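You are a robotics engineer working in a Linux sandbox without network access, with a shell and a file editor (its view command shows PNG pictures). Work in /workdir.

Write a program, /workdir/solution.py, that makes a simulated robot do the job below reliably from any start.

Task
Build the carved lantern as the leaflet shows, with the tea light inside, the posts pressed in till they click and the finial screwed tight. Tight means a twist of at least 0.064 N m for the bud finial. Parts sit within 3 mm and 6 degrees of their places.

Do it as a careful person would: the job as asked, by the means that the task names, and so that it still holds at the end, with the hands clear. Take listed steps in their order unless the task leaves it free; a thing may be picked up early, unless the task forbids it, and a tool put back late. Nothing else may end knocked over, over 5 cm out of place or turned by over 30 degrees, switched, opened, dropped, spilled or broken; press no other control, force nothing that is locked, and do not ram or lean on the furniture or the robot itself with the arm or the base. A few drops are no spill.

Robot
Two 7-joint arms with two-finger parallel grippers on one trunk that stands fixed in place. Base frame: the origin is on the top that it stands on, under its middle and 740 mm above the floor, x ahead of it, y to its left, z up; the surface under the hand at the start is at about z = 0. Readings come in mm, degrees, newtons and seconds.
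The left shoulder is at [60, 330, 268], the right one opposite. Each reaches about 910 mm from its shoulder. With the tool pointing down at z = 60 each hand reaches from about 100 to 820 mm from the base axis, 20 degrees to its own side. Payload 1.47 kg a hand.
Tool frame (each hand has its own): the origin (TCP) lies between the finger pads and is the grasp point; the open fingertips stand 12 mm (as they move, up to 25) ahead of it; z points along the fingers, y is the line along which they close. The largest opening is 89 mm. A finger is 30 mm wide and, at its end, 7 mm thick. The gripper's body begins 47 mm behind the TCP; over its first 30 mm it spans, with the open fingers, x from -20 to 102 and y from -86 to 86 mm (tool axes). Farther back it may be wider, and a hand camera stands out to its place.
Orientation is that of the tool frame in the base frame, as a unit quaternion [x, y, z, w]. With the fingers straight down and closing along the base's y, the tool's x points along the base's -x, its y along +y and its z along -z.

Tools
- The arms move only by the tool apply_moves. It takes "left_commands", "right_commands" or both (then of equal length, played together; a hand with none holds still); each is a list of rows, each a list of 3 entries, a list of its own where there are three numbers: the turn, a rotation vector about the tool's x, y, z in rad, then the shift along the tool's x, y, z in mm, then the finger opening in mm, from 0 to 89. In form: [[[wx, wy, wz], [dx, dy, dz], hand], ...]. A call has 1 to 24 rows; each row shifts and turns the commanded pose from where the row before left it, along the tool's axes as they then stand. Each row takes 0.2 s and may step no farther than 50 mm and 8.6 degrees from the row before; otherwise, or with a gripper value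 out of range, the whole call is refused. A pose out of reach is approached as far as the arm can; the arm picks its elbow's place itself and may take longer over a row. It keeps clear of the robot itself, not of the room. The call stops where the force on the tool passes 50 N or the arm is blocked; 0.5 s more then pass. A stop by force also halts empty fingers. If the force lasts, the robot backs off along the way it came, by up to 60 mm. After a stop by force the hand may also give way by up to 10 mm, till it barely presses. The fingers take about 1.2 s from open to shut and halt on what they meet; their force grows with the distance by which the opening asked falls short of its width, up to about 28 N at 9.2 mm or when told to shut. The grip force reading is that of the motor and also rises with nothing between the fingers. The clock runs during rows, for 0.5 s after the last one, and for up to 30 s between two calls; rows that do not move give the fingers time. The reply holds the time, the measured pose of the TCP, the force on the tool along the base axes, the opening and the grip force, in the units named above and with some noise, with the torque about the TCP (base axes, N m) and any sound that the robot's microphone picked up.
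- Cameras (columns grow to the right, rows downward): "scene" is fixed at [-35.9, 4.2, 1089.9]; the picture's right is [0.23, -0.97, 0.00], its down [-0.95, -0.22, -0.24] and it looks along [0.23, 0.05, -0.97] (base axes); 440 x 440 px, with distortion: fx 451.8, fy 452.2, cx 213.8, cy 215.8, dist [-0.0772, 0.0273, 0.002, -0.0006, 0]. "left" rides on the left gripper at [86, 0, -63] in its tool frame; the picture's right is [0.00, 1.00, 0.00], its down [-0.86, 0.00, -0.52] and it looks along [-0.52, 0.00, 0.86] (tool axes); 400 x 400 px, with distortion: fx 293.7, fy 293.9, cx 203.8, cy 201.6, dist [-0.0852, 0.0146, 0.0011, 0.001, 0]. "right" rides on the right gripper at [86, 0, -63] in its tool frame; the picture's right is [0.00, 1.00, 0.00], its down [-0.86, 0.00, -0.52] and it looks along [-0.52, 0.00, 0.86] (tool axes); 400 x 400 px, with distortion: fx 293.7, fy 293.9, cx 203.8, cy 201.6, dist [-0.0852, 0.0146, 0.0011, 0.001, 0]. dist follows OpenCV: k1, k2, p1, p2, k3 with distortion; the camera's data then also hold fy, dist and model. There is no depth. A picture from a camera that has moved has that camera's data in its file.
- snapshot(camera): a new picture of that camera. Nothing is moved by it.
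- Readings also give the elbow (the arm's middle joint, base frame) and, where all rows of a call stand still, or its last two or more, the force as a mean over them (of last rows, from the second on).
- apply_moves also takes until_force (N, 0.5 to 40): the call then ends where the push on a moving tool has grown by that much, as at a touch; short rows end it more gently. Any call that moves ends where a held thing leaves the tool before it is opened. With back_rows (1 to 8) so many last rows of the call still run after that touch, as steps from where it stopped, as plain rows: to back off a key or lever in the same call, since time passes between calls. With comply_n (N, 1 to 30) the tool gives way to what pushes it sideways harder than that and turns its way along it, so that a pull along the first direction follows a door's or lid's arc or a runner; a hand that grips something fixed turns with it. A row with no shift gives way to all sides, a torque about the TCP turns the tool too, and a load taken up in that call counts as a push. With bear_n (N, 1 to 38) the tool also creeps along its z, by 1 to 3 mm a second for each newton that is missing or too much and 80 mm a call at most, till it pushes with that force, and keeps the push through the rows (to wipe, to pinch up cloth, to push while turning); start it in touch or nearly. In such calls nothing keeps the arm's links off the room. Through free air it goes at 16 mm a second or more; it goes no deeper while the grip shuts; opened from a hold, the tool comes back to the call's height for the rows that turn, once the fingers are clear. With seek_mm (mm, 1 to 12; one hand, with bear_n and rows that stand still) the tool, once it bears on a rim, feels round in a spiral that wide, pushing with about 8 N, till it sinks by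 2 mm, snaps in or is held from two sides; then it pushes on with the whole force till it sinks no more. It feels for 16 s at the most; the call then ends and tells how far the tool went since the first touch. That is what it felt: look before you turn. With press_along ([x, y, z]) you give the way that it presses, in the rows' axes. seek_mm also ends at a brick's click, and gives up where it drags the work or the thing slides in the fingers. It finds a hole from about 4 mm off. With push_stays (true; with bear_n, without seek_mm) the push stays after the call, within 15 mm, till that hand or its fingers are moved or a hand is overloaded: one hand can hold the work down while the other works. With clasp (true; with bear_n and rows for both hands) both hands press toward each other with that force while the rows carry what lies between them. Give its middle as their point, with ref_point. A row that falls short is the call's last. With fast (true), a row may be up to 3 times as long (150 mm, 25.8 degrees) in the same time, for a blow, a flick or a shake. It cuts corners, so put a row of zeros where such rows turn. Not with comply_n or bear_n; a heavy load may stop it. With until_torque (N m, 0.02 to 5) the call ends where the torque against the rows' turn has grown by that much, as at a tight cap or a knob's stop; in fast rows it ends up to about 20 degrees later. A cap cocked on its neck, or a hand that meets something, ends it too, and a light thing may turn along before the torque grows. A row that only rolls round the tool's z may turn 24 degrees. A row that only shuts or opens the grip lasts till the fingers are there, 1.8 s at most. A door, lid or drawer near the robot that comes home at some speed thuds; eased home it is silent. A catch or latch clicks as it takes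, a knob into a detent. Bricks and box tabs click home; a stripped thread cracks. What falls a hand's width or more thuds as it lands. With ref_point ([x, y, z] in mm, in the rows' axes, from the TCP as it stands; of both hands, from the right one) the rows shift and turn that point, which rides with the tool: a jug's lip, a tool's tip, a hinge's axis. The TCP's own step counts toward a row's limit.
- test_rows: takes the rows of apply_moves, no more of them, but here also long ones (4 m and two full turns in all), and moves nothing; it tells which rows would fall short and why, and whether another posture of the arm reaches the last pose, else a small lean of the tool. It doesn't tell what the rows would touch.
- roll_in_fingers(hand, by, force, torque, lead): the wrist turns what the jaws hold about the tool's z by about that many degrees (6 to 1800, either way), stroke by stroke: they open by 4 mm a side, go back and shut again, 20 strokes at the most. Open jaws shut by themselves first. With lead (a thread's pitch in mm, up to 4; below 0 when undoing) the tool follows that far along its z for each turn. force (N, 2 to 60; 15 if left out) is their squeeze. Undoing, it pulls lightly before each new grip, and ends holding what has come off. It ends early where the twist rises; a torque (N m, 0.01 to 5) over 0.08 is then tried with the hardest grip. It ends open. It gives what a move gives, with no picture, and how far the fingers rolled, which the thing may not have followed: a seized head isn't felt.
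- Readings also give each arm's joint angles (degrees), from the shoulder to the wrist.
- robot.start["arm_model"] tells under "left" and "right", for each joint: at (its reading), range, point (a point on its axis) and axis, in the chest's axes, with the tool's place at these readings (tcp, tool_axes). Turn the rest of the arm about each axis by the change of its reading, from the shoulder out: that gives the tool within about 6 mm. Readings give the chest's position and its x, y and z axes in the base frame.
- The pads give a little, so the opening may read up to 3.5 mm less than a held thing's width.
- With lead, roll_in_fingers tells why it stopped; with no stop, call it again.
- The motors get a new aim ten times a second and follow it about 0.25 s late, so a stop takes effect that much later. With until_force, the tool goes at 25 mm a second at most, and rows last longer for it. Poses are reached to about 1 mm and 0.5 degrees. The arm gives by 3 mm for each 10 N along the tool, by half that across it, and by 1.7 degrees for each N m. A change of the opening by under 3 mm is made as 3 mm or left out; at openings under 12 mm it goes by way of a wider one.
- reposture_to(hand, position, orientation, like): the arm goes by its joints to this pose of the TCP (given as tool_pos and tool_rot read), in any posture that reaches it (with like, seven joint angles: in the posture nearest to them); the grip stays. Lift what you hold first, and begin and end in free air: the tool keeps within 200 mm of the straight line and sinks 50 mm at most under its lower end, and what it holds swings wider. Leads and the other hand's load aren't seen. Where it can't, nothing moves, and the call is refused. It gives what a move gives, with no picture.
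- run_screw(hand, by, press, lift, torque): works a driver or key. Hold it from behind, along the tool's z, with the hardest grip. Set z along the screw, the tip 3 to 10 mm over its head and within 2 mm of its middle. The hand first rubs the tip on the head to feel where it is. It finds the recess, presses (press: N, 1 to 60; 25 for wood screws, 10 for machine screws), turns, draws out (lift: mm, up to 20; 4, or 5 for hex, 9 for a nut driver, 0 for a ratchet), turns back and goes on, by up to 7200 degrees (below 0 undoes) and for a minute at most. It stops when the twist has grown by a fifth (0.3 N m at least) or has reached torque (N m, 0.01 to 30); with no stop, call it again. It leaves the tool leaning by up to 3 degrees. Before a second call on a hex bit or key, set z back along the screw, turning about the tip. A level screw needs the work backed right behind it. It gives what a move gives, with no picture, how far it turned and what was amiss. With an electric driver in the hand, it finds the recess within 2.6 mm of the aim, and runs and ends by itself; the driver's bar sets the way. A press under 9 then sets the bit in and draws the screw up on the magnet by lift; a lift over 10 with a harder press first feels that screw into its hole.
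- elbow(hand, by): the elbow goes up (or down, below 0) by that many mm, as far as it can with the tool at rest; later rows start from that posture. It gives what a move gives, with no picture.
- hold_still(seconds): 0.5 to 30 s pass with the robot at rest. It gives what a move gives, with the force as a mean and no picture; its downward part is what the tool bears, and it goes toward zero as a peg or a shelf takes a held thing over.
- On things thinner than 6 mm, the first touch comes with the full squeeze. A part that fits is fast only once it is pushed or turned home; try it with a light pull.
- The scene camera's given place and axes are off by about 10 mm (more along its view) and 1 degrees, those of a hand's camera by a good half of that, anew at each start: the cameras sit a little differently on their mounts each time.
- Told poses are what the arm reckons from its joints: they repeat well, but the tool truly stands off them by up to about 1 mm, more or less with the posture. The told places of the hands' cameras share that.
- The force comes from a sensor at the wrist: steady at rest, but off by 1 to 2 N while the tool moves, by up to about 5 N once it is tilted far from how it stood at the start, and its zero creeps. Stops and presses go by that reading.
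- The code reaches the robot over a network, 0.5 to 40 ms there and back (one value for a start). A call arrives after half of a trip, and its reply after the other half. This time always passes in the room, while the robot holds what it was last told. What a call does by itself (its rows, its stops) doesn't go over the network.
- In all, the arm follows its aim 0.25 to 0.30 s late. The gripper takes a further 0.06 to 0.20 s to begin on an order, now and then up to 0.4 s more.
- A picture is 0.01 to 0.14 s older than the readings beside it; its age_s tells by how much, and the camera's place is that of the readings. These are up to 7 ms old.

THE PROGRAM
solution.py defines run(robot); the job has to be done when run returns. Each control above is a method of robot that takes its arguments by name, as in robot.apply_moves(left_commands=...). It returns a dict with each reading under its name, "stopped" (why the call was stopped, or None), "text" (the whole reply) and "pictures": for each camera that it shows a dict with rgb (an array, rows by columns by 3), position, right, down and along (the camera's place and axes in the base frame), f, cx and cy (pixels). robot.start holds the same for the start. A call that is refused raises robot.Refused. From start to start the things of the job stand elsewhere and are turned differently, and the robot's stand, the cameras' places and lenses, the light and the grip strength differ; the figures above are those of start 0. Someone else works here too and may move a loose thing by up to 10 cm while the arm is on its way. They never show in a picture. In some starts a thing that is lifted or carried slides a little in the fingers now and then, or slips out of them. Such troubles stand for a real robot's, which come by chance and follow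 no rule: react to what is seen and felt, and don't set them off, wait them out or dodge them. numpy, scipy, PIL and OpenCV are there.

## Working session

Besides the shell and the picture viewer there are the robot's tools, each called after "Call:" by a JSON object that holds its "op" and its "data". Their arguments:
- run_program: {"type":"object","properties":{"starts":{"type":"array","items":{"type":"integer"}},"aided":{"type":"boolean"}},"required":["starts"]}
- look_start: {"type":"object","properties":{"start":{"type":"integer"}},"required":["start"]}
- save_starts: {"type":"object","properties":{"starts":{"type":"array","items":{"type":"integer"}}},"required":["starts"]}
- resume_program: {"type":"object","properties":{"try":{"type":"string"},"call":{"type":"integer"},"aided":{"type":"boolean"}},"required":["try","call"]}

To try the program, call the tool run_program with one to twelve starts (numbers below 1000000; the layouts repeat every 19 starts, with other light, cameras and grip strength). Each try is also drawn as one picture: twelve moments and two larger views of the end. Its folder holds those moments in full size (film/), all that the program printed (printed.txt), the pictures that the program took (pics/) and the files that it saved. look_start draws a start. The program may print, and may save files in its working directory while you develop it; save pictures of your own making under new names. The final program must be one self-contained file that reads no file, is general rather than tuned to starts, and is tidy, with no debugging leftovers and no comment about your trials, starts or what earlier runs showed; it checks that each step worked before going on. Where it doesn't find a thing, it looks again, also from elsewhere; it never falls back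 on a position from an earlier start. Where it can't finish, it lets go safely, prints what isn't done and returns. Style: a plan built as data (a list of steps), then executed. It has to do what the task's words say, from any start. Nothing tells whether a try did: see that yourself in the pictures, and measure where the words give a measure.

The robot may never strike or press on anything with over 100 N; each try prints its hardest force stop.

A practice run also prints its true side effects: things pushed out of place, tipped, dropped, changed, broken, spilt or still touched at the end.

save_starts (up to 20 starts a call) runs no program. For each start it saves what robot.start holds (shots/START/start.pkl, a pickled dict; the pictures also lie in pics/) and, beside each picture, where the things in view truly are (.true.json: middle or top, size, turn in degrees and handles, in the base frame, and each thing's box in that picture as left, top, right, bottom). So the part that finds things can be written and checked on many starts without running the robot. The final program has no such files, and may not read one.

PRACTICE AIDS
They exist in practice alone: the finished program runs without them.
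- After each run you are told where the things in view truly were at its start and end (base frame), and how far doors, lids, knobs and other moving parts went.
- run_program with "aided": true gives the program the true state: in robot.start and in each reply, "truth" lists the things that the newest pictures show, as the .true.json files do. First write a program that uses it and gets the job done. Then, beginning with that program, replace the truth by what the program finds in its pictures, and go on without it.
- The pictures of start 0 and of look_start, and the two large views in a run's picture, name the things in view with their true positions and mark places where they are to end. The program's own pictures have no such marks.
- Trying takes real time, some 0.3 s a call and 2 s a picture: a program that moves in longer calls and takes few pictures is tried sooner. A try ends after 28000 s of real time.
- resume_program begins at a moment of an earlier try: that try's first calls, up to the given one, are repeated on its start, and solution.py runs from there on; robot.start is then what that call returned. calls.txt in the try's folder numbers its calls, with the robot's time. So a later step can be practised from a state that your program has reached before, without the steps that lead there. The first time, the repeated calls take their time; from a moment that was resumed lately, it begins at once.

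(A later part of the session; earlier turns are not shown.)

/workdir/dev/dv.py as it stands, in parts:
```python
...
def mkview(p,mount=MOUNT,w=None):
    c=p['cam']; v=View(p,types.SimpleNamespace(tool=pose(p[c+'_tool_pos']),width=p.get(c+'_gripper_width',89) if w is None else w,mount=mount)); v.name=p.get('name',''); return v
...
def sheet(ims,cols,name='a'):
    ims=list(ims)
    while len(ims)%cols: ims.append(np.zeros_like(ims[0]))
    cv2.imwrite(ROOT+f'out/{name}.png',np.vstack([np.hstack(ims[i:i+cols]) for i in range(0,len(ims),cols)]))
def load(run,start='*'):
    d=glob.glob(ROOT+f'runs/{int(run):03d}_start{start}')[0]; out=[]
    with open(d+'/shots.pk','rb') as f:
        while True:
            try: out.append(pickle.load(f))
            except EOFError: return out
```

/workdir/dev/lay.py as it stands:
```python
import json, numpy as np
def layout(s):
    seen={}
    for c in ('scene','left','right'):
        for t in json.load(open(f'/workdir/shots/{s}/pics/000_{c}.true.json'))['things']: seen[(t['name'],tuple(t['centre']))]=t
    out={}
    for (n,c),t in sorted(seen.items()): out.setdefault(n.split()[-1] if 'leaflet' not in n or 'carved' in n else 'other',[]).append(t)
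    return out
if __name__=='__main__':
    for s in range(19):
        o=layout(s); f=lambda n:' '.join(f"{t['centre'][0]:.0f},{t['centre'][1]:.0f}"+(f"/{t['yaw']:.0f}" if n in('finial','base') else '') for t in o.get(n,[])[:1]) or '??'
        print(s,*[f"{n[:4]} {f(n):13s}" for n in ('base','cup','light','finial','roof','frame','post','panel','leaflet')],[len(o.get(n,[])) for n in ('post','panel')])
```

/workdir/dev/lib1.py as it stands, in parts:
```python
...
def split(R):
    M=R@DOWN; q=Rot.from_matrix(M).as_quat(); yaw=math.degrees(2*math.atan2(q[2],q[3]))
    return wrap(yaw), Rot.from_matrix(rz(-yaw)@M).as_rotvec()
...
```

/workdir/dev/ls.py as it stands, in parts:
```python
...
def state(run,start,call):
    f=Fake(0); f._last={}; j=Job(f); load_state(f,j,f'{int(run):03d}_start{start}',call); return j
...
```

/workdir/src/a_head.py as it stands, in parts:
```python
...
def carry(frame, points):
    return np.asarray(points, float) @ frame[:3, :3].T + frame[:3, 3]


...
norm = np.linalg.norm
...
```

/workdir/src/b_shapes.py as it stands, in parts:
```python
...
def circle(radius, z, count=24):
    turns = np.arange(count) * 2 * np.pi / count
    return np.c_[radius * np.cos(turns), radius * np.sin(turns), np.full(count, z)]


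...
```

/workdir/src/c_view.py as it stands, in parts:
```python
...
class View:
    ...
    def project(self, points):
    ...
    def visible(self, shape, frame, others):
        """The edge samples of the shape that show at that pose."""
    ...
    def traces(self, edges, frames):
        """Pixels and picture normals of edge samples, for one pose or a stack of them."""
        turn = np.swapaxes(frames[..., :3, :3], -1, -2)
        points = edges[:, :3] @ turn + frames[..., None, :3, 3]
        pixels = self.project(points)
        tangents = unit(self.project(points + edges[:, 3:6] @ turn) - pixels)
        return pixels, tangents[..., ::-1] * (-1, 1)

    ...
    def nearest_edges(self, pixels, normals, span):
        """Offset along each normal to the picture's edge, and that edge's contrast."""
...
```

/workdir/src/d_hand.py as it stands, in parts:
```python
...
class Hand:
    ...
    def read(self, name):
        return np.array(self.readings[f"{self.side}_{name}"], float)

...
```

```bash
cd /workdir; cat src/i_job.py
```

```text
# ---------------------------------------------------------------- the job

STEEP = (-60, -45, -30, 30, 45, 60)


def from_above(point, yaws, opening, width, back, pitches=(0, -15, 15)):
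    """Grips of a standing part, with the lowest corner of the fingertips at the point's height."""
    def tool(yaw, pitch):
        aside = 9.0 * (abs(pitch) > 25)
        rise = (15 - aside) * abs(math.sin(math.radians(pitch)))
        return pose(point) @ tool_at((0, 0, rise), yaw, pitch) @ at(math.copysign(aside, pitch), 0, -fingertip(width))

    return [Grip(tool(yaw, pitch), opening, width, back) for yaw in yaws for pitch in pitches]


def from_below(z, opening, width):
    """Grips of an upturned part, with the fingertips at z along its axis."""
    return [grip._replace(pose=DOWN @ grip.pose) for grip in from_above((0, 0, -z), [0], opening, width, 55, (0, -20, 20))]


def deepest(radius, width, slant):
    """A slanting tool's place against a point at the height radius, with the fingertips as low as the table allows."""
    aside = 5.0 * (abs(slant) > 15)
    depth = (radius - 1.5 - (15 - aside) * abs(math.sin(math.radians(slant)))) / math.cos(math.radians(slant))
    return at(-math.copysign(aside, slant), 0, min(depth, 12.5) - fingertip(width))


def from_side(z, radius, width, pitches, foot=0.0, lean=0.0):
    """Grips across a part that lies with its axis at the height radius. It is stood up leaning on its foot's rim."""
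    return [Grip(tool_at((0, 0, z), 0, side * pitch) @ deepest(radius, width, side * (90 - pitch)), width + 16, width, 55,
                 lean=at(-side * foot) @ pitched(-side * lean) @ at(side * foot))
            for side in (1, -1) for pitch in pitches]


def askew(z, radius):
    """Rough grips, in which the hand is turned against the lying part or takes it by its ends."""
    return [Grip(tool_at((0, 0, z), 0, 90) @ at(yaw=side * yaw) @ pitched(-slant) @ deepest(radius, width, slant),
                 width + 20, width, 55, 10)
            for side in (1, -1) for yaw, width in ((35, 35), (90, 2 * z), (145, 35)) for slant in (0, -20, 20, -45, 45)]


def all_round(seat):
    return [at(yaw=yaw) @ seat for yaw in (0, 90, 180, 270)]


CUP_FITTING = Fitting(from_above((0, 0, 8), [0], 65, 47, 55), [at(z=20)], Entry(6, 2.5, (4, 8), 0),
                      from_above((0, 0, 3), [0], 65, 47, 55, STEEP), from_below(11, 65, 47))
LIGHT_FITTING = Fitting(from_above((0, 0, 11.6), [0], 55, 38, 60), [at(z=30)], Entry(8, 2.5, (4, 8), 0),
                        from_above((0, 0, 3), [0], 55, 38, 60, STEEP))
FRAME_FITTING = Fitting(from_above((0, 46.25, 2.5), [0, 180], 58, 29.5, 60), [at(z=134)], Entry(11, 4.5, (8, 15), 60),
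                        from_above((0, 46.25, 2.5), [0, 180], 50, 29.5, 60, STEEP))
ROOF_FITTING = Fitting(from_above((0, 0, 46.7), [45], 55, 23.5, 60), [at(z=140.5)], Entry(7.5, 2.5, (8, 15), 70),
                       from_above((0, 0, 46.7), [45], 45, 23.5, 60, STEEP), from_below(6.5, 76, 61))
POST_FITTING = Fitting(from_above((0, 0, 81), [0], 42, 22, 65) + from_side(98, 11, 22, (45, 60)),
                       all_round(at(PITCH, PITCH, BASE_TOP - TENON)), Entry(16, 10, (6,), 0),
                       from_side(70, 11, 22, [90]))
PANEL_FITTING = Fitting(from_above((0, 0, 67), [90], 26, 6, 58), all_round(at(PITCH, 0, BASE_TOP)),
                        Entry(109, 103, (5, 12), 0))
FINIAL_FITTING = Fitting(from_above((0, 0, 3), [0], 55, 29, 60, [0]), [at(z=NECK_TOP)], Entry(12, 8.3, (3,), 0),
                         from_above((0, 0, 3), [0], 45, 29, 60, STEEP)
                         + from_side(22, 14.5, 29, (45, 54, 60, 70, 90, 110, 135), 12, 18) + from_side(22, 7, 29, [90]),
                         rough=askew(22, 14.5))
PRESSABLE = 10.0                # a post or a panel that stands no higher than this above its seat is pushed home
THREAD_PITCH = 1.0
SNUG, TIGHT = 0.07, 0.1         # N m; the second has a margin over the 0.064 N m that count as tight


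class Job(Handling):
    """The steps of building the lantern."""

    def bring(self, parts, fitting, support):
        """Take one of the parts and lower it into a free seat. Returns the hand, the seat and the height left."""
        before = support[0].pose
        move = self.fetch([part for part in parts if part.seat is None], fitting,
                          self.vacant([before @ seat for seat in fitting.seats]))
        seat = inv(before) @ move.goal
        return move.hand, seat, self.offer(move.hand, support, seat, fitting.entry)

    def join(self, part, seat):
        part.seat, part.pose = seat, self.base.pose @ seat
        self.lantern.append(part)

    def fit(self, parts, fitting, allowance=SEATED):
        """Put one of the parts in its place on the lantern, and see that it stands no higher than allowed."""
        hand, seat, left = self.bring(parts, fitting, self.lantern)
        part = hand.load
        if left > SLIDE_ROOM:
            hand.line(hand.lifted(fitting.entry.entry + 10 - left), 8)
            raise Failed(f"the {part.name} jams")
        self.let_go(hand, hand.hold.width + 16)
        part.pose = self.base.pose @ seat
        hand.line(hand.aim @ at(z=-hand.hold.back), 15)
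        left = self.rise(hand, part)
        print("RISE", part.name, left)  # dev
        if left == math.inf:
            raise Moved(part)
        if left > allowance:
            part.pose = at(z=left) @ part.pose
            raise Failed(f"the {part.name} is not seated")
        self.join(part, seat)

    def feel(self, part, top):
        """Touch the top of a fitted part with the shut fingertips. Returns how far it stands above its seat."""
        hand, level = self.busy, part.pose[2, 3] + top + fingertip(0)
        hand.grip(0)
        hand.line(tool_at((*part.pose[:2, 3], level + 16), twist_and_swing(hand.aim)[0]))
        if not hand.lower(22, 3):
            hand.line(hand.lifted(25))
            raise Moved(part)
        print("touch", hand.tool[2, 3] - level)  # dev
        return hand.tool[2, 3] - level

    def click(self):
        """Press the newest post home."""
        hand = self.busy
        for force in (26, 32, 38):
            self.feel(self.lantern[-1], POST_LENGTH)
            hand.lower(16, force, 1.0)
            hand.line(hand.lifted(25), 8)
            if "snap" in hand.heard or "click" in hand.heard:
                return
        raise Failed("the post did not click")

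    def press(self):
        """Feel whether the newest panel stands on the base, and push it down if it doesn't."""
        hand = self.busy
        for force in (6, 12, 18, 18):
            left = self.feel(self.lantern[-1], PANEL_HEIGHT)
            if left > SEATED:
                hand.lower(16, force, 1.0)
            hand.line(hand.lifted(25), 8)
            if left <= SEATED:
                return
        raise Failed("the panel does not go right down")

    def ready_finial(self):
        """Stand the finial up before the growing lantern hems it in, if there is room for that by now."""
        if self.finial.pose is None or lean_of(self.finial.pose) > 45:
            seat = self.base.pose @ ROOF_FITTING.seats[0] @ FINIAL_FITTING.seats[0]
            with contextlib.suppress(NoWay):
                self.fetch([self.finial], FINIAL_FITTING, [seat], ready_only=True)
        if self.busy.load:
            raise Failed("there is no place to set the finial down")

    def straddle(self):
        """Bring the open fingers down round the finial on its stud."""
        hand, spot = self.busy, carry(self.finial.pose, (0, 0, 35))
        goal, hand.opening = tool_at(spot, hand.outward(spot)), 44
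        self.travel(hand, at(z=55) @ goal)
        self.sight(hand, hand.look(), [part for part in self.lantern if part is not self.finial], 6)
        self.finial.pose = self.base.pose @ self.finial.seat
        goal = placed(goal, carry(self.finial.pose, (0, 0, 35)))
        if hand.ease(goal, 4):
            hand.line(at(z=55) @ goal)
            raise Moved(self.finial)

    def screw_on(self):
        """Put the finial on the roof's stud and turn it down until the twist rises."""
        finial = self.finial
        if finial.seat is None:
            hand, seat, left = self.bring([finial], FINIAL_FITTING, [self.roof])
            if left > FINIAL_FITTING.entry.inside:
                raise Failed("the finial is not on the stud")
            seat, self.base.pose = self.roof.seat @ seat, self.roof.pose @ inv(self.roof.seat)
            self.join(finial, seat)
            hand.load = None
        else:
            self.straddle()
            if self.rise(self.busy, finial) == math.inf:
                self.lantern.remove(finial)
                finial.seat = None
                raise Moved(finial)
        hand = self.busy
        for _ in range(4):
            reply = hand.call("roll_in_fingers", hand=hand.side, by=1080, lead=THREAD_PITCH, torque=SNUG)
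            hand.aim, hand.opening = hand.tool, 44
            level = max(hand.tool[2, 3], finial.pose[2, 3] + 33)
            hand.line(tool_at((*finial.pose[:2, 3], level), twist_and_swing(hand.aim)[0]))
            if reply["stopped"]:
                break
        hand.line(hand.lifted(55), 15)
        left = self.feel(finial, FINIAL_LENGTH)
        hand.line(hand.lifted(25), 8)
        if left > SEATED:
            raise Failed("the finial is not screwed down")

    def tighten(self):
        """Twist the finial a degree at a time until the wrist shows that it is tight."""
        hand = self.busy
        self.straddle()
        zero = hand.twist()
        hand.grip(0)
        for _ in range(40):
            hand.play([hand.aim @ at(yaw=1.0)])
            twist = hand.twist() - zero
            if twist >= TIGHT:
                break
        hand.grip(44)
        drift = hand.twist() - zero
        print("twist", twist, drift)  # dev
        hand.line(hand.lifted(55), 15)
        if twist - max(drift, 0) < (TIGHT + SNUG) / 2:
            raise Failed("the finial is not tight")

    # ------------------------------------------------------------ setbacks

    def recover(self, trouble):
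        """Find out how things stand after a step has failed."""
        hand, thing = self.busy, self.busy.load
        if isinstance(trouble, (Short, Blocked)):
            self.tried[hand.side] += 8 * self.tried[hand.side][-1:]
        if isinstance(trouble, Slipped):
            hand.load = None
            hand.look()  # dev
            self.locate(thing, hand.tool[:2, 3])
        if isinstance(trouble, Moved):
            if trouble.thing.seat is not None:
                self.locate_lantern()
            elif not trouble.thing.racked and trouble.thing not in self.racks:
                self.locate(trouble.thing, trouble.thing.pose[:2, 3])
        if isinstance(trouble, NoWay):
            self.review()
        if hand.load:
            self.use(hand)
        if hand.load and type(trouble) is Failed:
            self.put_away()

    def put_away(self):
        self.set_down(self.busy, self.plan_aside(self.busy.load, []).goal)

    def withdraw(self):
        """Put down what a hand still holds, and take both hands out of the way."""
        hand, thing = self.busy, self.busy.load
        with contextlib.suppress(Failed, hand.robot.Refused):
            if thing and not hand.empty:
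                self.put_away()
        with contextlib.suppress(Failed, hand.robot.Refused):
            if hand.load and not hand.empty:
                hand.lower(HIGH, 3, 15)
                self.let_go(hand, hand.hold.opening)
        hand.load = None
        for hand in sorted(self.hands, key=lambda h: h is not self.busy):
            with contextlib.suppress(Failed, hand.robot.Refused):
                self.park(hand)


# ---------------------------------------------------------------- the plan

Step = namedtuple("Step", "text action arguments")
ATTEMPTS = 8


def make_plan(job):
    ordinals = "first", "second", "third", "fourth"
    plan = [Step("look over the table", job.survey, ()),
            Step("put the cup in the base", job.fit, ([job.cup], CUP_FITTING)),
            Step("put the tea light in the cup", job.fit, ([job.light], LIGHT_FITTING))]
    for nth in ordinals:
        plan += [Step("get the finial ready", job.ready_finial, ()),
                 Step(f"put the {nth} post in the base", job.fit, (job.posts, POST_FITTING, PRESSABLE)),
                 Step(f"press the {nth} post till it clicks", job.click, ())]
    for nth in ordinals:
        plan += [Step(f"slide the {nth} panel into its grooves", job.fit, (job.panels, PANEL_FITTING, PRESSABLE)),
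                 Step(f"see that the {nth} panel is right down", job.press, ())]
    return plan + [Step("put the top frame on the posts", job.fit, ([job.frame], FRAME_FITTING)),
                   Step("put the roof on the frame", job.fit, ([job.roof], ROOF_FITTING)),
                   Step("screw the finial on", job.screw_on, ()),
                   Step("twist the finial tight", job.tighten, ())]


def carry_out(job, step):
    job.tried.clear()
    for attempt in range(1, ATTEMPTS + 1):
        try:
            return step.action(*step.arguments)
        except Failed as trouble:
            if attempt == ATTEMPTS:
                raise
            print(f"Trying again to {step.text}: {trouble}.")
            with contextlib.suppress(Failed):
                job.recover(trouble)


def run(robot):
    job = Job(robot)
    plan = make_plan(job)
    for number, step in enumerate(plan):
        try:
            carry_out(job, step)
        except (Failed, robot.Refused) as trouble:
            print(f"Stopped: {trouble}. Not done: {'; '.join(left.text for left in plan[number:])}.")
            break
    else:
        print("The lantern is built.")
    job.withdraw()
```

```bash
cd /workdir; cat dev/full.py | head -70; cat dev/st.py; grep -l "slipped" runs/0{1,2,3}*/printed.txt | grep -v "^runs/031" | wc -l; for f in runs/0{1,2}*/printed.txt runs/030*/printed.txt; do grep -q "  drop " $f || grep -H "slipped" $f; done | cut -c1-150
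```

```text
import sys as _sys, time as _time, traceback as _tb
RESUME=None; DROPS=None; SEED=0
#RESUME
def run(robot):
    robot=Recorder(robot); job=Job(robot); L,R=job.hands; robot.hands={'left':L,'right':R}
    plan=make_plan(job); first=0; out=_sys.stdout; _sys.stdout=robot._log; t0=_time.time()
    def say(*a): print(*a,file=out); print(*a)
    if RESUME: load_state(robot,job,*RESUME[:2]); first=RESUME[2]
    rec=job.recover
    def recover(trouble):
        say(f'! c{robot._n} {robot.tag}: {trouble}'); rec(trouble)
    job.recover=recover
    if DROPS:
        rng=np.random.default_rng(int(abs(robot.start['left_tool_pos'][0]*10)+abs(robot.start['right_tool_pos'][1]*10))+SEED)
        budget=dict(DROPS); trav=job.travel; play=Hand.play; count={}
        def travel(hand,goal):
            t=hand.load
            if t and budget.get(t.name,0)>0:
                n=len(hand.across(goal,goal[2,3] if goal[2,3]>200 else 230))+(goal[2,3]<160)*3; count[hand]=int(n*rng.uniform(0.35,1.0))
            try: trav(hand,goal)
            finally: count.pop(hand,None)
        def dropping(hand,poses,**o):
            if hand in count:
                k=count[hand]; count[hand]-=len(poses)
                if k<len(poses):
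                    count.pop(hand); budget[hand.load.name]-=1; k=max(k-1,0); poses=poses[:k+3]; rows=hand.rows(poses)[:24]
                    for r in rows[k:]: r[2]=min(89.0,hand.width+10)
                    hand.call('apply_moves',**{hand.side+'_commands':rows}); hand.aim=hand.tool
                    say(f'  drop {hand.load.name} at',poses[min(k+1,len(poses)-1)][:3,3].round()); hand.call('hold_still',seconds=1.0)
                    return play(hand,[hand.aim]*6)
            return play(hand,poses,**o)
        job.travel=travel; Hand.play=dropping
    loc=job.locate
    def locate(t,spot=None):
        k0=robot._k; _pickle.dump((job.things.index(t),spot,k0),open(f'loc_{robot._n}.pk','wb')); save_state(robot,job,'locate')
        try: loc(t,spot)
        finally:
            tr=[(q['centre'],q['tilt']) for q in robot.truth or [] if t.name.split()[-1] in q['name'] and 'leaflet' not in q['name']]
            say('  loc',t.name,'None' if t.pose is None else (carry(t.pose,(0,0,t.shape.edges[:,2].max()/2)).round().tolist(),round(lean_of(t.pose))),'true',tr[-1:] if not t.rack else '',robot._k-k0,'pics')
    job.locate=locate
    try:
        for n,step in list(enumerate(plan))[first:]:
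            robot.tag=f's{n} '+step.text[:22]; print('=====',n,step.text)
            try: carry_out(job,step)
            except Failed as e:
                if not (DROPS and ('tea light' in step.text or 'ready' in step.text)): raise
                say('SKIPPED',step.text,e); job.withdraw()
            job.busy.play([job.busy.aim]); save_state(robot,job,f'next {n+1}')
        say('BUILT',robot._n,'calls',round(_time.time()-t0),'s')
    except (Failed,robot.Refused) as e: say(f'STOPPED c{robot._n} {robot.tag}: {e}')
    except Exception: say(_tb.format_exc()[-900:])
    try: job.withdraw()
    finally: _sys.stdout=out; robot._log.flush()
import re,sys,glob
import numpy as np
for f in sorted(glob.glob(f'/workdir/runs/{int(sys.argv[1]):03d}_start*/log.txt'),key=lambda f:int(re.findall(r'start(\d+)',f)[0])):
    L=open(f).read().splitlines(); out=[]; step=''; n=0; offers={}; rises=[]; low=[]
    for i,l in enumerate(L):
        if re.match(r'\d+ ',l): n=int(l.split()[0])
        if l.startswith('====='): step=l.split()[1]
        if l.startswith('load'):
            v=[(np.array(a.split(),float),float(s)) for a,s in re.findall(r'\[([^]]*)\] ([\d.]+)',l)]
            best=v[1] if 'SHIFT' in l else v[0]; k=i+1
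            while k<len(L) and L[k].startswith('   slide'):
                a,s=re.findall(r'\[([^]]*)\] ([\d.]+)',L[k])[0]; k+=1
                if float(s)>best[1]+0.1: best=(np.array(a.split(),float),float(s))
            if np.abs(best[0]).max()>1.5: out.append(f"s{step}c{n}{best[0][[0,2,4]].round(1)}@{best[1]}")
            elif best[1]<0.6: low.append(f"s{step}c{n}@{best[1]}")
        if l.startswith('offer'): offers[step]=offers.get(step,0)+1
        if l.startswith('RISE'): rises.append(round(float(l.split()[-1]),1))
    print(f.split('/')[-2],'slides',*out,'| lowfit',*low,'| reoffers',{k:v for k,v in offers.items() if v>1},'| rise',*rises)
7
runs/021_start7/printed.txt:! c158 s1 put the cup in the bas: the cup slipped out of the fingers
runs/021_start9/printed.txt:! c158 s1 put the cup in the bas: the cup slipped out of the fingers
runs/026_start15/printed.txt:! c453 s20 put the roof on the fr: the roof slipped out of the fingers
runs/029_start25/printed.txt:! c220 s3 get the finial ready: the finial slipped out of the fingers
runs/029_start29/printed.txt:! c202 s3 get the finial ready: the finial slipped out of the fingers
runs/029_start29/printed.txt:! c532 s19 put the top frame on t: the top frame slipped out of the fingers
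runs/029_start29/printed.txt:! c691 s21 screw the finial on: the finial slipped out of the fingers
runs/029_start54/printed.txt:! c680 s20 put the roof on the fr: the roof slipped out of the fingers
runs/030_start58/printed.txt:! c580 s20 put the roof on the fr: the roof slipped out of the fingers
```

```bash
cd /workdir; cat dev/ls.py dev/dv.py dev/a3.py
```

```text
from sim import *
exec(open('/workdir/dev/rec.py').read())
def state(run,start,call):
    f=Fake(0); f._last={}; j=Job(f); load_state(f,j,f'{int(run):03d}_start{start}',call); return j
def why(j,t,F,rough=False):
  print(t.name,coords(t.pose).round())
  for h in j.hands:
   for g in F.grips+F.spare:
    for f in t.alike(t.pose):
        T=f@g.pose; s=j.strain(h,T,g.opening)
        if s<1e9:
            so=j.solids(t); pts=carry(T,hand_points(round(g.opening)))
            print(h.side[0],np.round(twist_and_swing(T)[0]),twist_and_swing(T)[1][:2].round(),h.posture(T).joints[4:].round(),round(s,1),'hand',round(j.room(pts,so)),'arm',round(j.room(h.arm(T),so)),'sq',round(j.squeeze(h,T,g.opening,so),1))
def scen(j):
    for b in j.scenery:
        from scipy.optimize import linprog
        r=[[linprog(s*np.eye(3)[k],A_ub=b[:,:3],b_ub=-b[:,3],bounds=(None,None)).x[k] for s in (1,-1)] for k in range(3)]
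        print(np.round(r).astype(int).tolist())
import types, sys, glob, pickle, json, os, time
ROOT='/workdir/'
for f in sorted(glob.glob(ROOT+'src/*.py')): exec(compile(open(f).read(),f,'exec'),globals())
np.set_printoptions(precision=2,suppress=True,linewidth=200)
def mkview(p,mount=MOUNT,w=None):
    c=p['cam']; v=View(p,types.SimpleNamespace(tool=pose(p[c+'_tool_pos']),width=p.get(c+'_gripper_width',89) if w is None else w,mount=mount)); v.name=p.get('name',''); return v
def draw(v,items,sc=2,crop=None,others=(),gain=1.0,label='',size=None):
    im=np.clip(v.rgb[:,:,::-1]*gain,0,255).astype(np.uint8); x0=y0=0
    tr=[]
    for shape,T in items:
        e=v.visible(shape,T,others)
        if len(e): px,n=v.traces(e,T); g,c=v.nearest_edges(px,n,1.5); tr.append((px,(np.abs(g)<0.8)&(c>0.08)))
    if crop and tr:
        a=np.vstack([t[0] for t in tr]); c=(a.min(0)+a.max(0))/2; h=int(min(200,(a.max(0)-a.min(0)).max()/2+12))
        x0,y0=np.clip((c-h).astype(int),0,400-2*h); im=im[y0:y0+2*h,x0:x0+2*h]; sc=crop/(2*h)
    im=cv2.resize(im,(crop or int(400*sc),)*2,interpolation=cv2.INTER_CUBIC)
    if crop and not tr: sc=crop/400
    for px,ok in tr:
        for q,o in zip((px-(x0,y0)+0.5)*sc-0.5,ok): cv2.circle(im,tuple(int(t) for t in np.rint(q)),1,(0,255,0) if o else (255,80,0),-1)
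    im=im[::-1,::-1].copy(); cv2.putText(im,label or getattr(v,'name',''),(3,14),0,0.45,(0,255,255),1); return im
def sheet(ims,cols,name='a'):
    ims=list(ims)
    while len(ims)%cols: ims.append(np.zeros_like(ims[0]))
    cv2.imwrite(ROOT+f'out/{name}.png',np.vstack([np.hstack(ims[i:i+cols]) for i in range(0,len(ims),cols)]))
def load(run,start='*'):
    d=glob.glob(ROOT+f'runs/{int(run):03d}_start{start}')[0]; out=[]
    with open(d+'/shots.pk','rb') as f:
        while True:
            try: out.append(pickle.load(f))
            except EOFError: return out
from ls import *
j=state(30,58,562) if os.path.exists('/workdir/runs/030_start58/state_562.pk') else state(30,58,int(sorted(glob.glob('/workdir/runs/030_start58/state_*.pk'),key=lambda f:int(f.split('_')[-1][:-3]))[-1].split('_')[-1][:-3]))
S=load(30,58); V=[mkview(S[i],S[i]['mount']) for i in (97,98,99)]
j.roof.pose=None; t0=time.time(); f=j.spot_in(V,j.roof); print(time.time()-t0); j.roof.pose=f.pose
so=j.solids(j.roof)
print([(h.side,round(j.approach(h,j.roof,f.pose,g.pose,g.opening,so)[0],1)) for h in j.hands for g in ROOF_FITTING.under])
t0=time.time(); f=j.spot_in(V,j.finial); print(time.time()-t0,coords(f.pose))
```

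```bash
cd /workdir; cat dev/rec.py; cat dev/sim.py | head -60; ls runs/031_start77 | head -60 | tr '\n' ' '
```

```text
# ---- development recorder
import pickle as _pickle
np.set_printoptions(precision=2, suppress=True, linewidth=220)
class Recorder:
    def __init__(s, robot):
        s._r=robot; s.start=robot.start; s.Refused=robot.Refused; s._last=dict(robot.start); s._n=0; s._k=0; s._f=open('shots.pk','wb'); s._log=open('log.txt','w'); s.tag=''; s.hands={}; s.truth=None
    def __getattr__(s, name):
        fn=getattr(s._r,name)
        def call(**kw):
            s._n+=1
            r=fn(**kw)
            if name=='snapshot':
                c=kw['camera']; p=dict(r['pictures'][c]); p['cam']=c; p['name']=f"c{s._n} {s.tag}"; p['truth']=r.get('truth'); p['call']=s._n
                s.truth=[q for q in s.truth or [] if q['name'] not in [x['name'] for x in r.get('truth') or []]]+(r.get('truth') or [])
                for h in ('left','right'):
                    for k in ('tool_pos','tool_rot','gripper_width'): p[h+'_'+k]=s._last[h+'_'+k]
                if c in s.hands: p['mount']=s.hands[c].mount
                _pickle.dump(p,s._f); s._f.flush(); print(s._n,'snap',c,'#',s._k,file=s._log); s._k+=1
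            elif name=='test_rows': print(s._n,'test',r['text'][:200],file=s._log)
            else:
                s._last.update(r); h=kw.get('hand') or ('left' if 'left_commands' in kw else 'right' if 'right_commands' in kw else getattr(s,'_h','left')); s._h=h
                T=pose(r[h+'_tool_pos'],Rotation.from_quat(r[h+'_tool_rot']).as_rotvec(degrees=True)); y,sw=twist_and_swing(T)
                ex=[l[:160] if not l.startswith('stopped in row') or 'as much as was asked' not in l else 'TOUCH' for l in r['text'].split('\n') if not l.startswith(('left_','right_','chest','time','truth','left joints','right joints'))]
                o={k:v for k,v in kw.items() if 'commands' not in k and k!='hand'}
                s.line=f"{s._n} t{r['time']} {name[:5]} {h[0]} {T[:3,3]} y{y:.1f} {sw[:2]} F{r[h+'_ft_force']} T{r[h+'_ft_torque']} w{r[h+'_gripper_width']} g{r[h+'_grasp_force']} J{np.round(r[h+'_joint angles']).astype(int)} el{r[h+'_elbow'][2]:.0f} {o or ''} {ex or ''}"
                print(s.line,file=s._log); s._log.flush()
            return r
        return call

def _grips():
    return [g for k,v in sorted(globals().items()) if k.endswith('_FITTING') for g in v.grips+v.spare+v.under+v.rough]
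def _state(b):
    return dict(busy=b.hands.index(b.busy),things={k:(t.pose,t.seat,t.shape if 'rack' in t.name else None) for k,t in enumerate(b.things)},lantern=[b.things.index(t) for t in b.lantern],racked=[t.racked for t in b.things],scenery=b.scenery,spots=b.spots,readings={k:v for k,v in b.hands[0].readings.items() if k not in ('pictures','truth')},
        hands=[dict(mount=h.mount,aim=h.aim,opening=h.opening,held=h.held,heard=h.heard,hold=h.hold and tuple(h.hold),load=h.load and b.things.index(h.load)) for h in b.hands])
def save_state(robot,b,tag):
    st=_state(b); st['things']={k:(p,s,None if sh is None else tuple(sh)) for k,(p,s,sh) in st['things'].items()}
    _pickle.dump(st,open(f'state_{robot._n}.pk','wb')); print(f'== state {robot._n} {tag}',file=robot._log)
def load_state(robot,b,run,call):
    import glob
    st=_pickle.load(open(glob.glob(f'/workdir/runs/{run}/state_{call}.pk')[0],'rb')); robot._n=call
    b.lantern[:]=[b.things[k] for k in st['lantern']]
    for k,t in enumerate(b.things):
        t.pose,t.seat,sh=st['things'][k]; t.racked=bool(st['racked'][k])
        if sh is not None: t.shape=Shape(*sh)
    for r,z in ((b.post_rack,POST_FOOT),(b.panel_rack,PANEL_FOOT)): b.slots[r]=[at(slot,0,z) for slot in RACK_SLOTS]
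    b.scenery=st['scenery']; b.spots=st.get('spots',[]); b.hands[0].readings.update(st['readings']); robot._last.update(st['readings'])
    b.busy=b.hands[st.get('busy',0)]
    for h,d in zip(b.hands,st['hands']):
        h.__dict__.update(d); h.load=d['load'] and b.things[d['load']]
        h.hold=min(_grips(),key=lambda g:np.abs(g.pose-d['hold'][0]).sum()+abs(g.width-d['hold'][2])) if d.get('hold') else None
import os; os.environ['OPENBLAS_NUM_THREADS']='1'
from dv import *
from lay import layout
import pickle
class Fake:
    Refused=Exception
    def __init__(s,st): s.start=pickle.load(open(f'/workdir/shots/{st}/start.pkl','rb'))
    def test_rows(s,**k): return {'text':''}
class Sim(Job):
    def park(s,h): h.aim=h.home
    def note(s,h,T,op,what,but):
        so=s.solids(but); s.log.append(f"{what}{h.side[0].upper()}{s.room(carry(T,hand_points(round(op))),so,99):.0f}"+(f'({h.posture(T).span:.0f})' if not 170<h.posture(T).span<560 else '')+('*' if lean_of(T@DOWN)>5 else ''))
    def take(s,h,t,g):
        h.aim=t.pose@g.pose; s.note(h,h.aim,g.opening,t.name.split()[-1][:3],t)
        if not t.racked: s.spots.append(t.pose[:2,3])
        h.load,h.hold,h.held=t,g,inv(g.pose); t.pose=None; t.racked=False
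    def set_down(s,h,goal): h.aim=goal@leaning(goal,h.hold)@h.hold.pose; s.log.append(f"[{goal[0,3]:.0f},{goal[1,3]:.0f} t{lean_of(h.aim@DOWN):.0f} arm{s.room(h.arm(h.aim),s.solids(),99):.0f}]"); s.note(h,h.aim,h.hold.opening,'>',h.load); h.load.pose=goal; h.load.racked=bool(h.load.rack) and lean_of(goal)<45; h.load=None
    def offer(s,h,sup,seat,f): h.aim=sup[0].pose@seat@h.hold.pose; s.note(h,h.aim,h.hold.width+16,'>',h.load); return 0
    def fit(s,t,f,a=0):
        h,seat,_=s.bring(t,f,s.lantern); s.join(h.load,seat); h.load=None
    def click(s): pass
    def press(s): pass
    def locate(s,*a): pass
    def tighten(s): pass
    def screw_on(s): s.bring([s.finial],FINIAL_FITTING,[s.roof])
    def survey(s): pass
def make(st):
    j=Sim(Fake(st)); j.log=[]; o=layout(st); P=lambda t,z=0,d=0: at(*t['centre'][:2],z,t['yaw']+d)
    j.base.pose=P(o['base'][0]); j.cup.pose=P(o['cup'][0]); j.light.pose=P(o['light'][0]) if 'light' in o else at(88,31)
    j.frame.pose=P(o['frame'][0]); j.roof.pose=P(o['roof'][0]); j.finial.pose=P(o['finial'][0])@j.finial.rests[0]
    for r,sh,ps,z,n in ((j.post_rack,POST_RACK,j.posts,6,'post'),(j.panel_rack,PANEL_RACK,j.panels,4,'panel')):
        r.pose=at(*np.mean([t['centre'][:2] for t in o[n]],0)); r.shape=sh
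        for p,sl in zip(ps,RACK_SLOTS): p.pose,p.racked=r.pose@at(sl,0,z),True
        j.slots[r]=[at(sl,0,z) for sl in RACK_SLOTS]
    c=o['leaflet'][0]['centre'] if 'leaflet' in o else (633,-230)
    j.scenery=solid([(c[0]-98+x,c[1]+y,z) for x,z in LEAFLET_SECTION for y in (-212,212)]).solids+block((170,450),(j.post_rack.pose[1,3]+310,900),(0,28)).solids
    x0,y0=j.post_rack.pose[:2,3]; j.scenery+=block((min(717,x0+391),2000),(-2000,2000),(0,2000)).solids+solid([(x0+52+x,y0-1020+y,z) for x,z in LEAFLET_SECTION for y in (-212,212)]).solids+block((50,x0),(y0-1200,y0-810),(0,28)).solids
    ymat=j.post_rack.pose[1,3]+270
    for q in CELLS[::10,::10].reshape(-1,2):
        if abs(q[0]-340)<190 and abs(q[1])<520 and q[1]<ymat-50 and j.room(np.array([[*q,3.]]),j.solids(),99)>55: j.spots.append(q)
    return j
if __name__=='__main__':
    import io,contextlib
    for st in map(int,sys.argv[1:]) if sys.argv[1:] else range(19):
        j=make(st); t0=time.time(); bad=[]
        with contextlib.redirect_stdout(io.StringIO()):
            for step in make_plan(j):
                if os.environ.get('LATE') and 'ready' in step.text: continue
                try: step.action(*step.arguments)
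                except Failed as e: j.log.append('FAIL:'+str(e)[-8:])
        print(st,f'{time.time()-t0:.0f}s',' '.join(j.log).replace(' >','>'),flush=True)
calls.txt film film.png loc_1136.pk loc_1171.pk loc_1203.pk loc_133.pk loc_161.pk loc_227.pk loc_252.pk loc_311.pk loc_514.pk loc_541.pk loc_864.pk loc_904.pk loc_927.pk loc_975.pk log.txt pics printed.txt shots.pk solution.py state_1136.pk state_1171.pk state_118.pk state_1199.pk state_1203.pk state_1247.pk state_1265.pk state_133.pk state_161.pk state_194.pk state_227.pk state_252.pk state_311.pk state_497.pk state_514.pk state_541.pk state_577.pk state_603.pk state_609.pk state_610.pk state_635.pk state_641.pk state_642.pk state_666.pk state_672.pk state_673.pk state_711.pk state_717.pk state_741.pk state_746.pk state_771.pk state_776.pk state_801.pk state_806.pk state_846.pk state_851.pk state_864.pk state_904.pk 
```

```bash
cd /workdir/dev; cat > mk.py <<'EOF'
# dataset of locate events -> out/locs.pk
from ls import *
import re
ev=[]
for d in sorted(glob.glob('/workdir/runs/03[1-9]_start*')):
    run,st=map(int,re.findall(r'(\d+)_start(\d+)',d)[0]); S=None; seen=[]
    log=open(d+'/log.txt').read().splitlines()
    for f in sorted(glob.glob(d+'/loc_*.pk'),key=lambda f:int(f.split('_')[-1][:-3])):
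        n=int(f.split('_')[-1][:-3]); idx,spot,k0=pickle.load(open(f,'rb')); S=S or load(run,st)
        # groups of pictures between finder calls
        i=next(i for i,l in enumerate(log) if l.startswith(f'== state {n} locate')); groups=[[]]
        for l in log[i+1:]:
            if l.startswith('  loc '): break
            m=re.match(r'\d+ snap \w+ # (\d+)',l)
            if m: groups[-1].append(int(m[1]))
            if l.startswith('flat'): groups.append([])
        groups=[g for g in groups if g]
        name=['base','frame','roof',0,0,'cup','light','finial'][idx]
        tr=[q for k in range(0,groups[-1][-1]+1) for q in S[k]['truth'] or [] if name in q['name'] and 'leaflet' not in q['name']][-1]
        key=(idx,tuple(tr['centre']),tr['tilt'])
        if key in seen: continue
        seen.append(key); ev.append(dict(run=run,st=st,call=n,idx=idx,name=name,spot=spot,groups=groups,true=tr))
pickle.dump(ev,open('/workdir/out/locs.pk','wb'))
for k,e in enumerate(ev): print(k,e['st'],e['call'],e['name'],e['true']['centre'],e['true']['tilt'],[len(g) for g in e['groups']])
print(ev[-1]['true'])
EOF
python3 mk.py
```

```text
0 76 127 cup [337.0, 135.0, 9.0] 0 [2]
1 76 150 cup [180.0, 128.0, 29.0] 0 [2, 8, 10]
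2 77 133 cup [404.0, 111.0, 9.0] 0 [3]
3 77 161 cup [397.0, 306.0, 9.0] 180 [3]
4 77 227 light [245.0, 23.0, 57.0] 0 [3]
5 77 252 light [100.0, 258.0, 19.0] 91 [3, 2]
6 77 311 finial [538.0, 305.0, 14.0] 90 [3]
7 77 514 finial [533.0, 379.0, 14.0] 90 [3]
8 77 541 finial [472.0, 396.0, 14.0] 90 [3]
9 77 864 frame [369.0, -275.0, 7.0] 0 [2]
10 77 904 frame [332.0, -272.0, 7.0] 0 [2]
11 77 927 frame [352.0, -276.0, 7.0] 0 [2]
12 77 975 roof [270.0, 90.0, 187.0] 0 [3, 8, 9]
13 77 1171 roof [268.0, 91.0, 187.0] 0 [2]
14 77 1203 finial [532.0, 469.0, 23.0] 0 [3]
15 78 153 cup [248.0, 40.0, 35.0] 0 [2]
16 78 179 cup [272.0, 55.0, 29.0] 0 [2, 8, 10]
17 78 353 light [91.0, 22.0, 19.0] 0 [2]
18 78 430 light [21.0, 236.0, 19.0] 0 [3, 2]
19 78 1228 finial [304.0, 237.0, 14.0] 90 [3]
20 78 1518 frame [296.0, -72.0, 21.0] 12 [3]
21 78 1542 frame [308.0, -75.0, 21.0] 13 [3]
22 78 1604 roof [218.0, 270.0, 39.0] 0 [2]
23 78 1657 roof [327.0, 72.0, 187.0] 0 [3]
24 78 1745 finial [440.0, 297.0, 14.0] 90 [2]
25 78 1781 finial [371.0, 243.0, 14.0] 90 [3]
26 79 142 cup [276.0, 126.0, 29.0] 0 [2, 8]
27 80 147 cup [379.0, 373.0, 9.0] 0 [2]
28 80 174 cup [428.0, 250.0, 9.0] 0 [3]
29 80 198 cup [449.0, 194.0, 9.0] 0 [3]
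30 80 249 light [444.0, 73.0, 19.0] 0 [3]
31 80 301 light [68.0, -37.0, 14.0] 138 [3, 2]
32 80 406 finial [412.0, 125.0, 14.0] 90 [3]
33 80 608 finial [494.0, 377.0, 23.0] 0 [2]
34 80 917 frame [348.0, -120.0, 29.0] 3 [2]
35 80 940 frame [347.0, -128.0, 29.0] 3 [2]
36 80 984 roof [261.0, 156.0, 47.0] 123 [2]
37 81 127 cup [504.0, 23.0, 21.0] 146 [3, 3]
38 81 196 cup [227.0, -28.0, 29.0] 180 [3, 8]
39 82 135 cup [358.0, 51.0, 25.0] 61 [3]
40 83 153 cup [244.0, 18.0, 29.0] 0 [3]
41 84 129 cup [383.0, -39.0, 9.0] 0 [3]
42 84 169 cup [282.0, -84.0, 35.0] 0 [2]
43 84 262 light [421.0, -139.0, 19.0] 91 [2]
44 84 288 light [521.0, 184.0, 19.0] 0 [3]
45 84 1025 finial [409.0, 308.0, 14.0] 90 [3]
46 84 1065 finial [414.0, 413.0, 14.0] 90 [3, 3]
47 84 1463 frame [226.0, -434.0, 7.0] 0 [2]
48 84 1491 frame [275.0, -282.0, 25.0] 0 [2]
49 85 132 cup [145.0, 29.0, 9.0] 0 [3, 8]
50 85 419 finial [64.0, 7.0, 14.0] 90 [2]
51 86 139 cup [478.0, -121.0, 9.0] 0 [3, 3]
52 86 189 cup [229.0, -12.0, 29.0] 0 [3]
53 87 138 cup [232.0, -10.0, 29.0] 0 [3, 8, 10]
{'name': 'brass candle cup', 'centre': [232.0, -10.0, 29.0], 'size': [48.0, 48.0, 18.0], 'yaw': 83.0, 'tilt': 0, 'foot_top_z': [20.0, 38.0]}
```

```bash
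cd /workdir/dev; cat > lv.py <<'EOF'
from ls import *
EV=pickle.load(open('/workdir/out/locs.pk','rb')); _S={}
def event(k,g=0):
    e=EV[k]; j=state(e['run'],e['st'],e['call']); t=j.things[e['idx']]; t.pose=None
    for h in j.hands: h.load=None
    key=(e['run'],e['st'])
    if key not in _S: _S[key]=load(*key)
    S=_S[key]; return j,t,[mkview(S[i],S[i]['mount']) for i in e['groups'][g]],e['true']
def crop(v,c,half=55,size=200,items=(),others=()):
    p=v.project(np.array([c],float))[0]; h=int(half*v.focal[0]/norm(v.eye-c))+2; im=np.clip(v.rgb[:,:,::-1],0,255).astype(np.uint8)
    M=np.array([[size/2/h,0,size/2-p[0]*size/2/h],[0,size/2/h,size/2-p[1]*size/2/h]]); im=cv2.warpAffine(im,M,(size,size),flags=cv2.INTER_CUBIC)
    for shape,T in items:
        e=v.visible(shape,T,others)
        if len(e):
            px,n=v.traces(e,T); g,c_=v.nearest_edges(px,n,1.5)
            for q,o in zip(px@M[:,:2].T+M[:,2],(np.abs(g)<0.8)&(c_>0.08)): cv2.circle(im,tuple(int(t) for t in np.rint(q)),1,(0,255,0) if o else (255,80,0),-1)
    return im
def mid(t,T): return carry(T,(0,0,t.shape.edges[:,2].max()/2))
EOF
python3 - <<'EOF'
from lv import *
ims=[]
for k in (1,3,15,16,26,37,38,39,42,49,53,52,5,31,43,4):
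    j,t,V,tr=event(k)
    for i in range(3):
        im=crop(V[i],tr['centre']) if i<len(V) else np.zeros((200,200,3),np.uint8); cv2.putText(im,f"{k} t{tr['tilt']}",(3,14),0,0.5,(0,255,255),1); ims.append(im)
sheet(ims,6)
EOF
```

```text
(no output)
```

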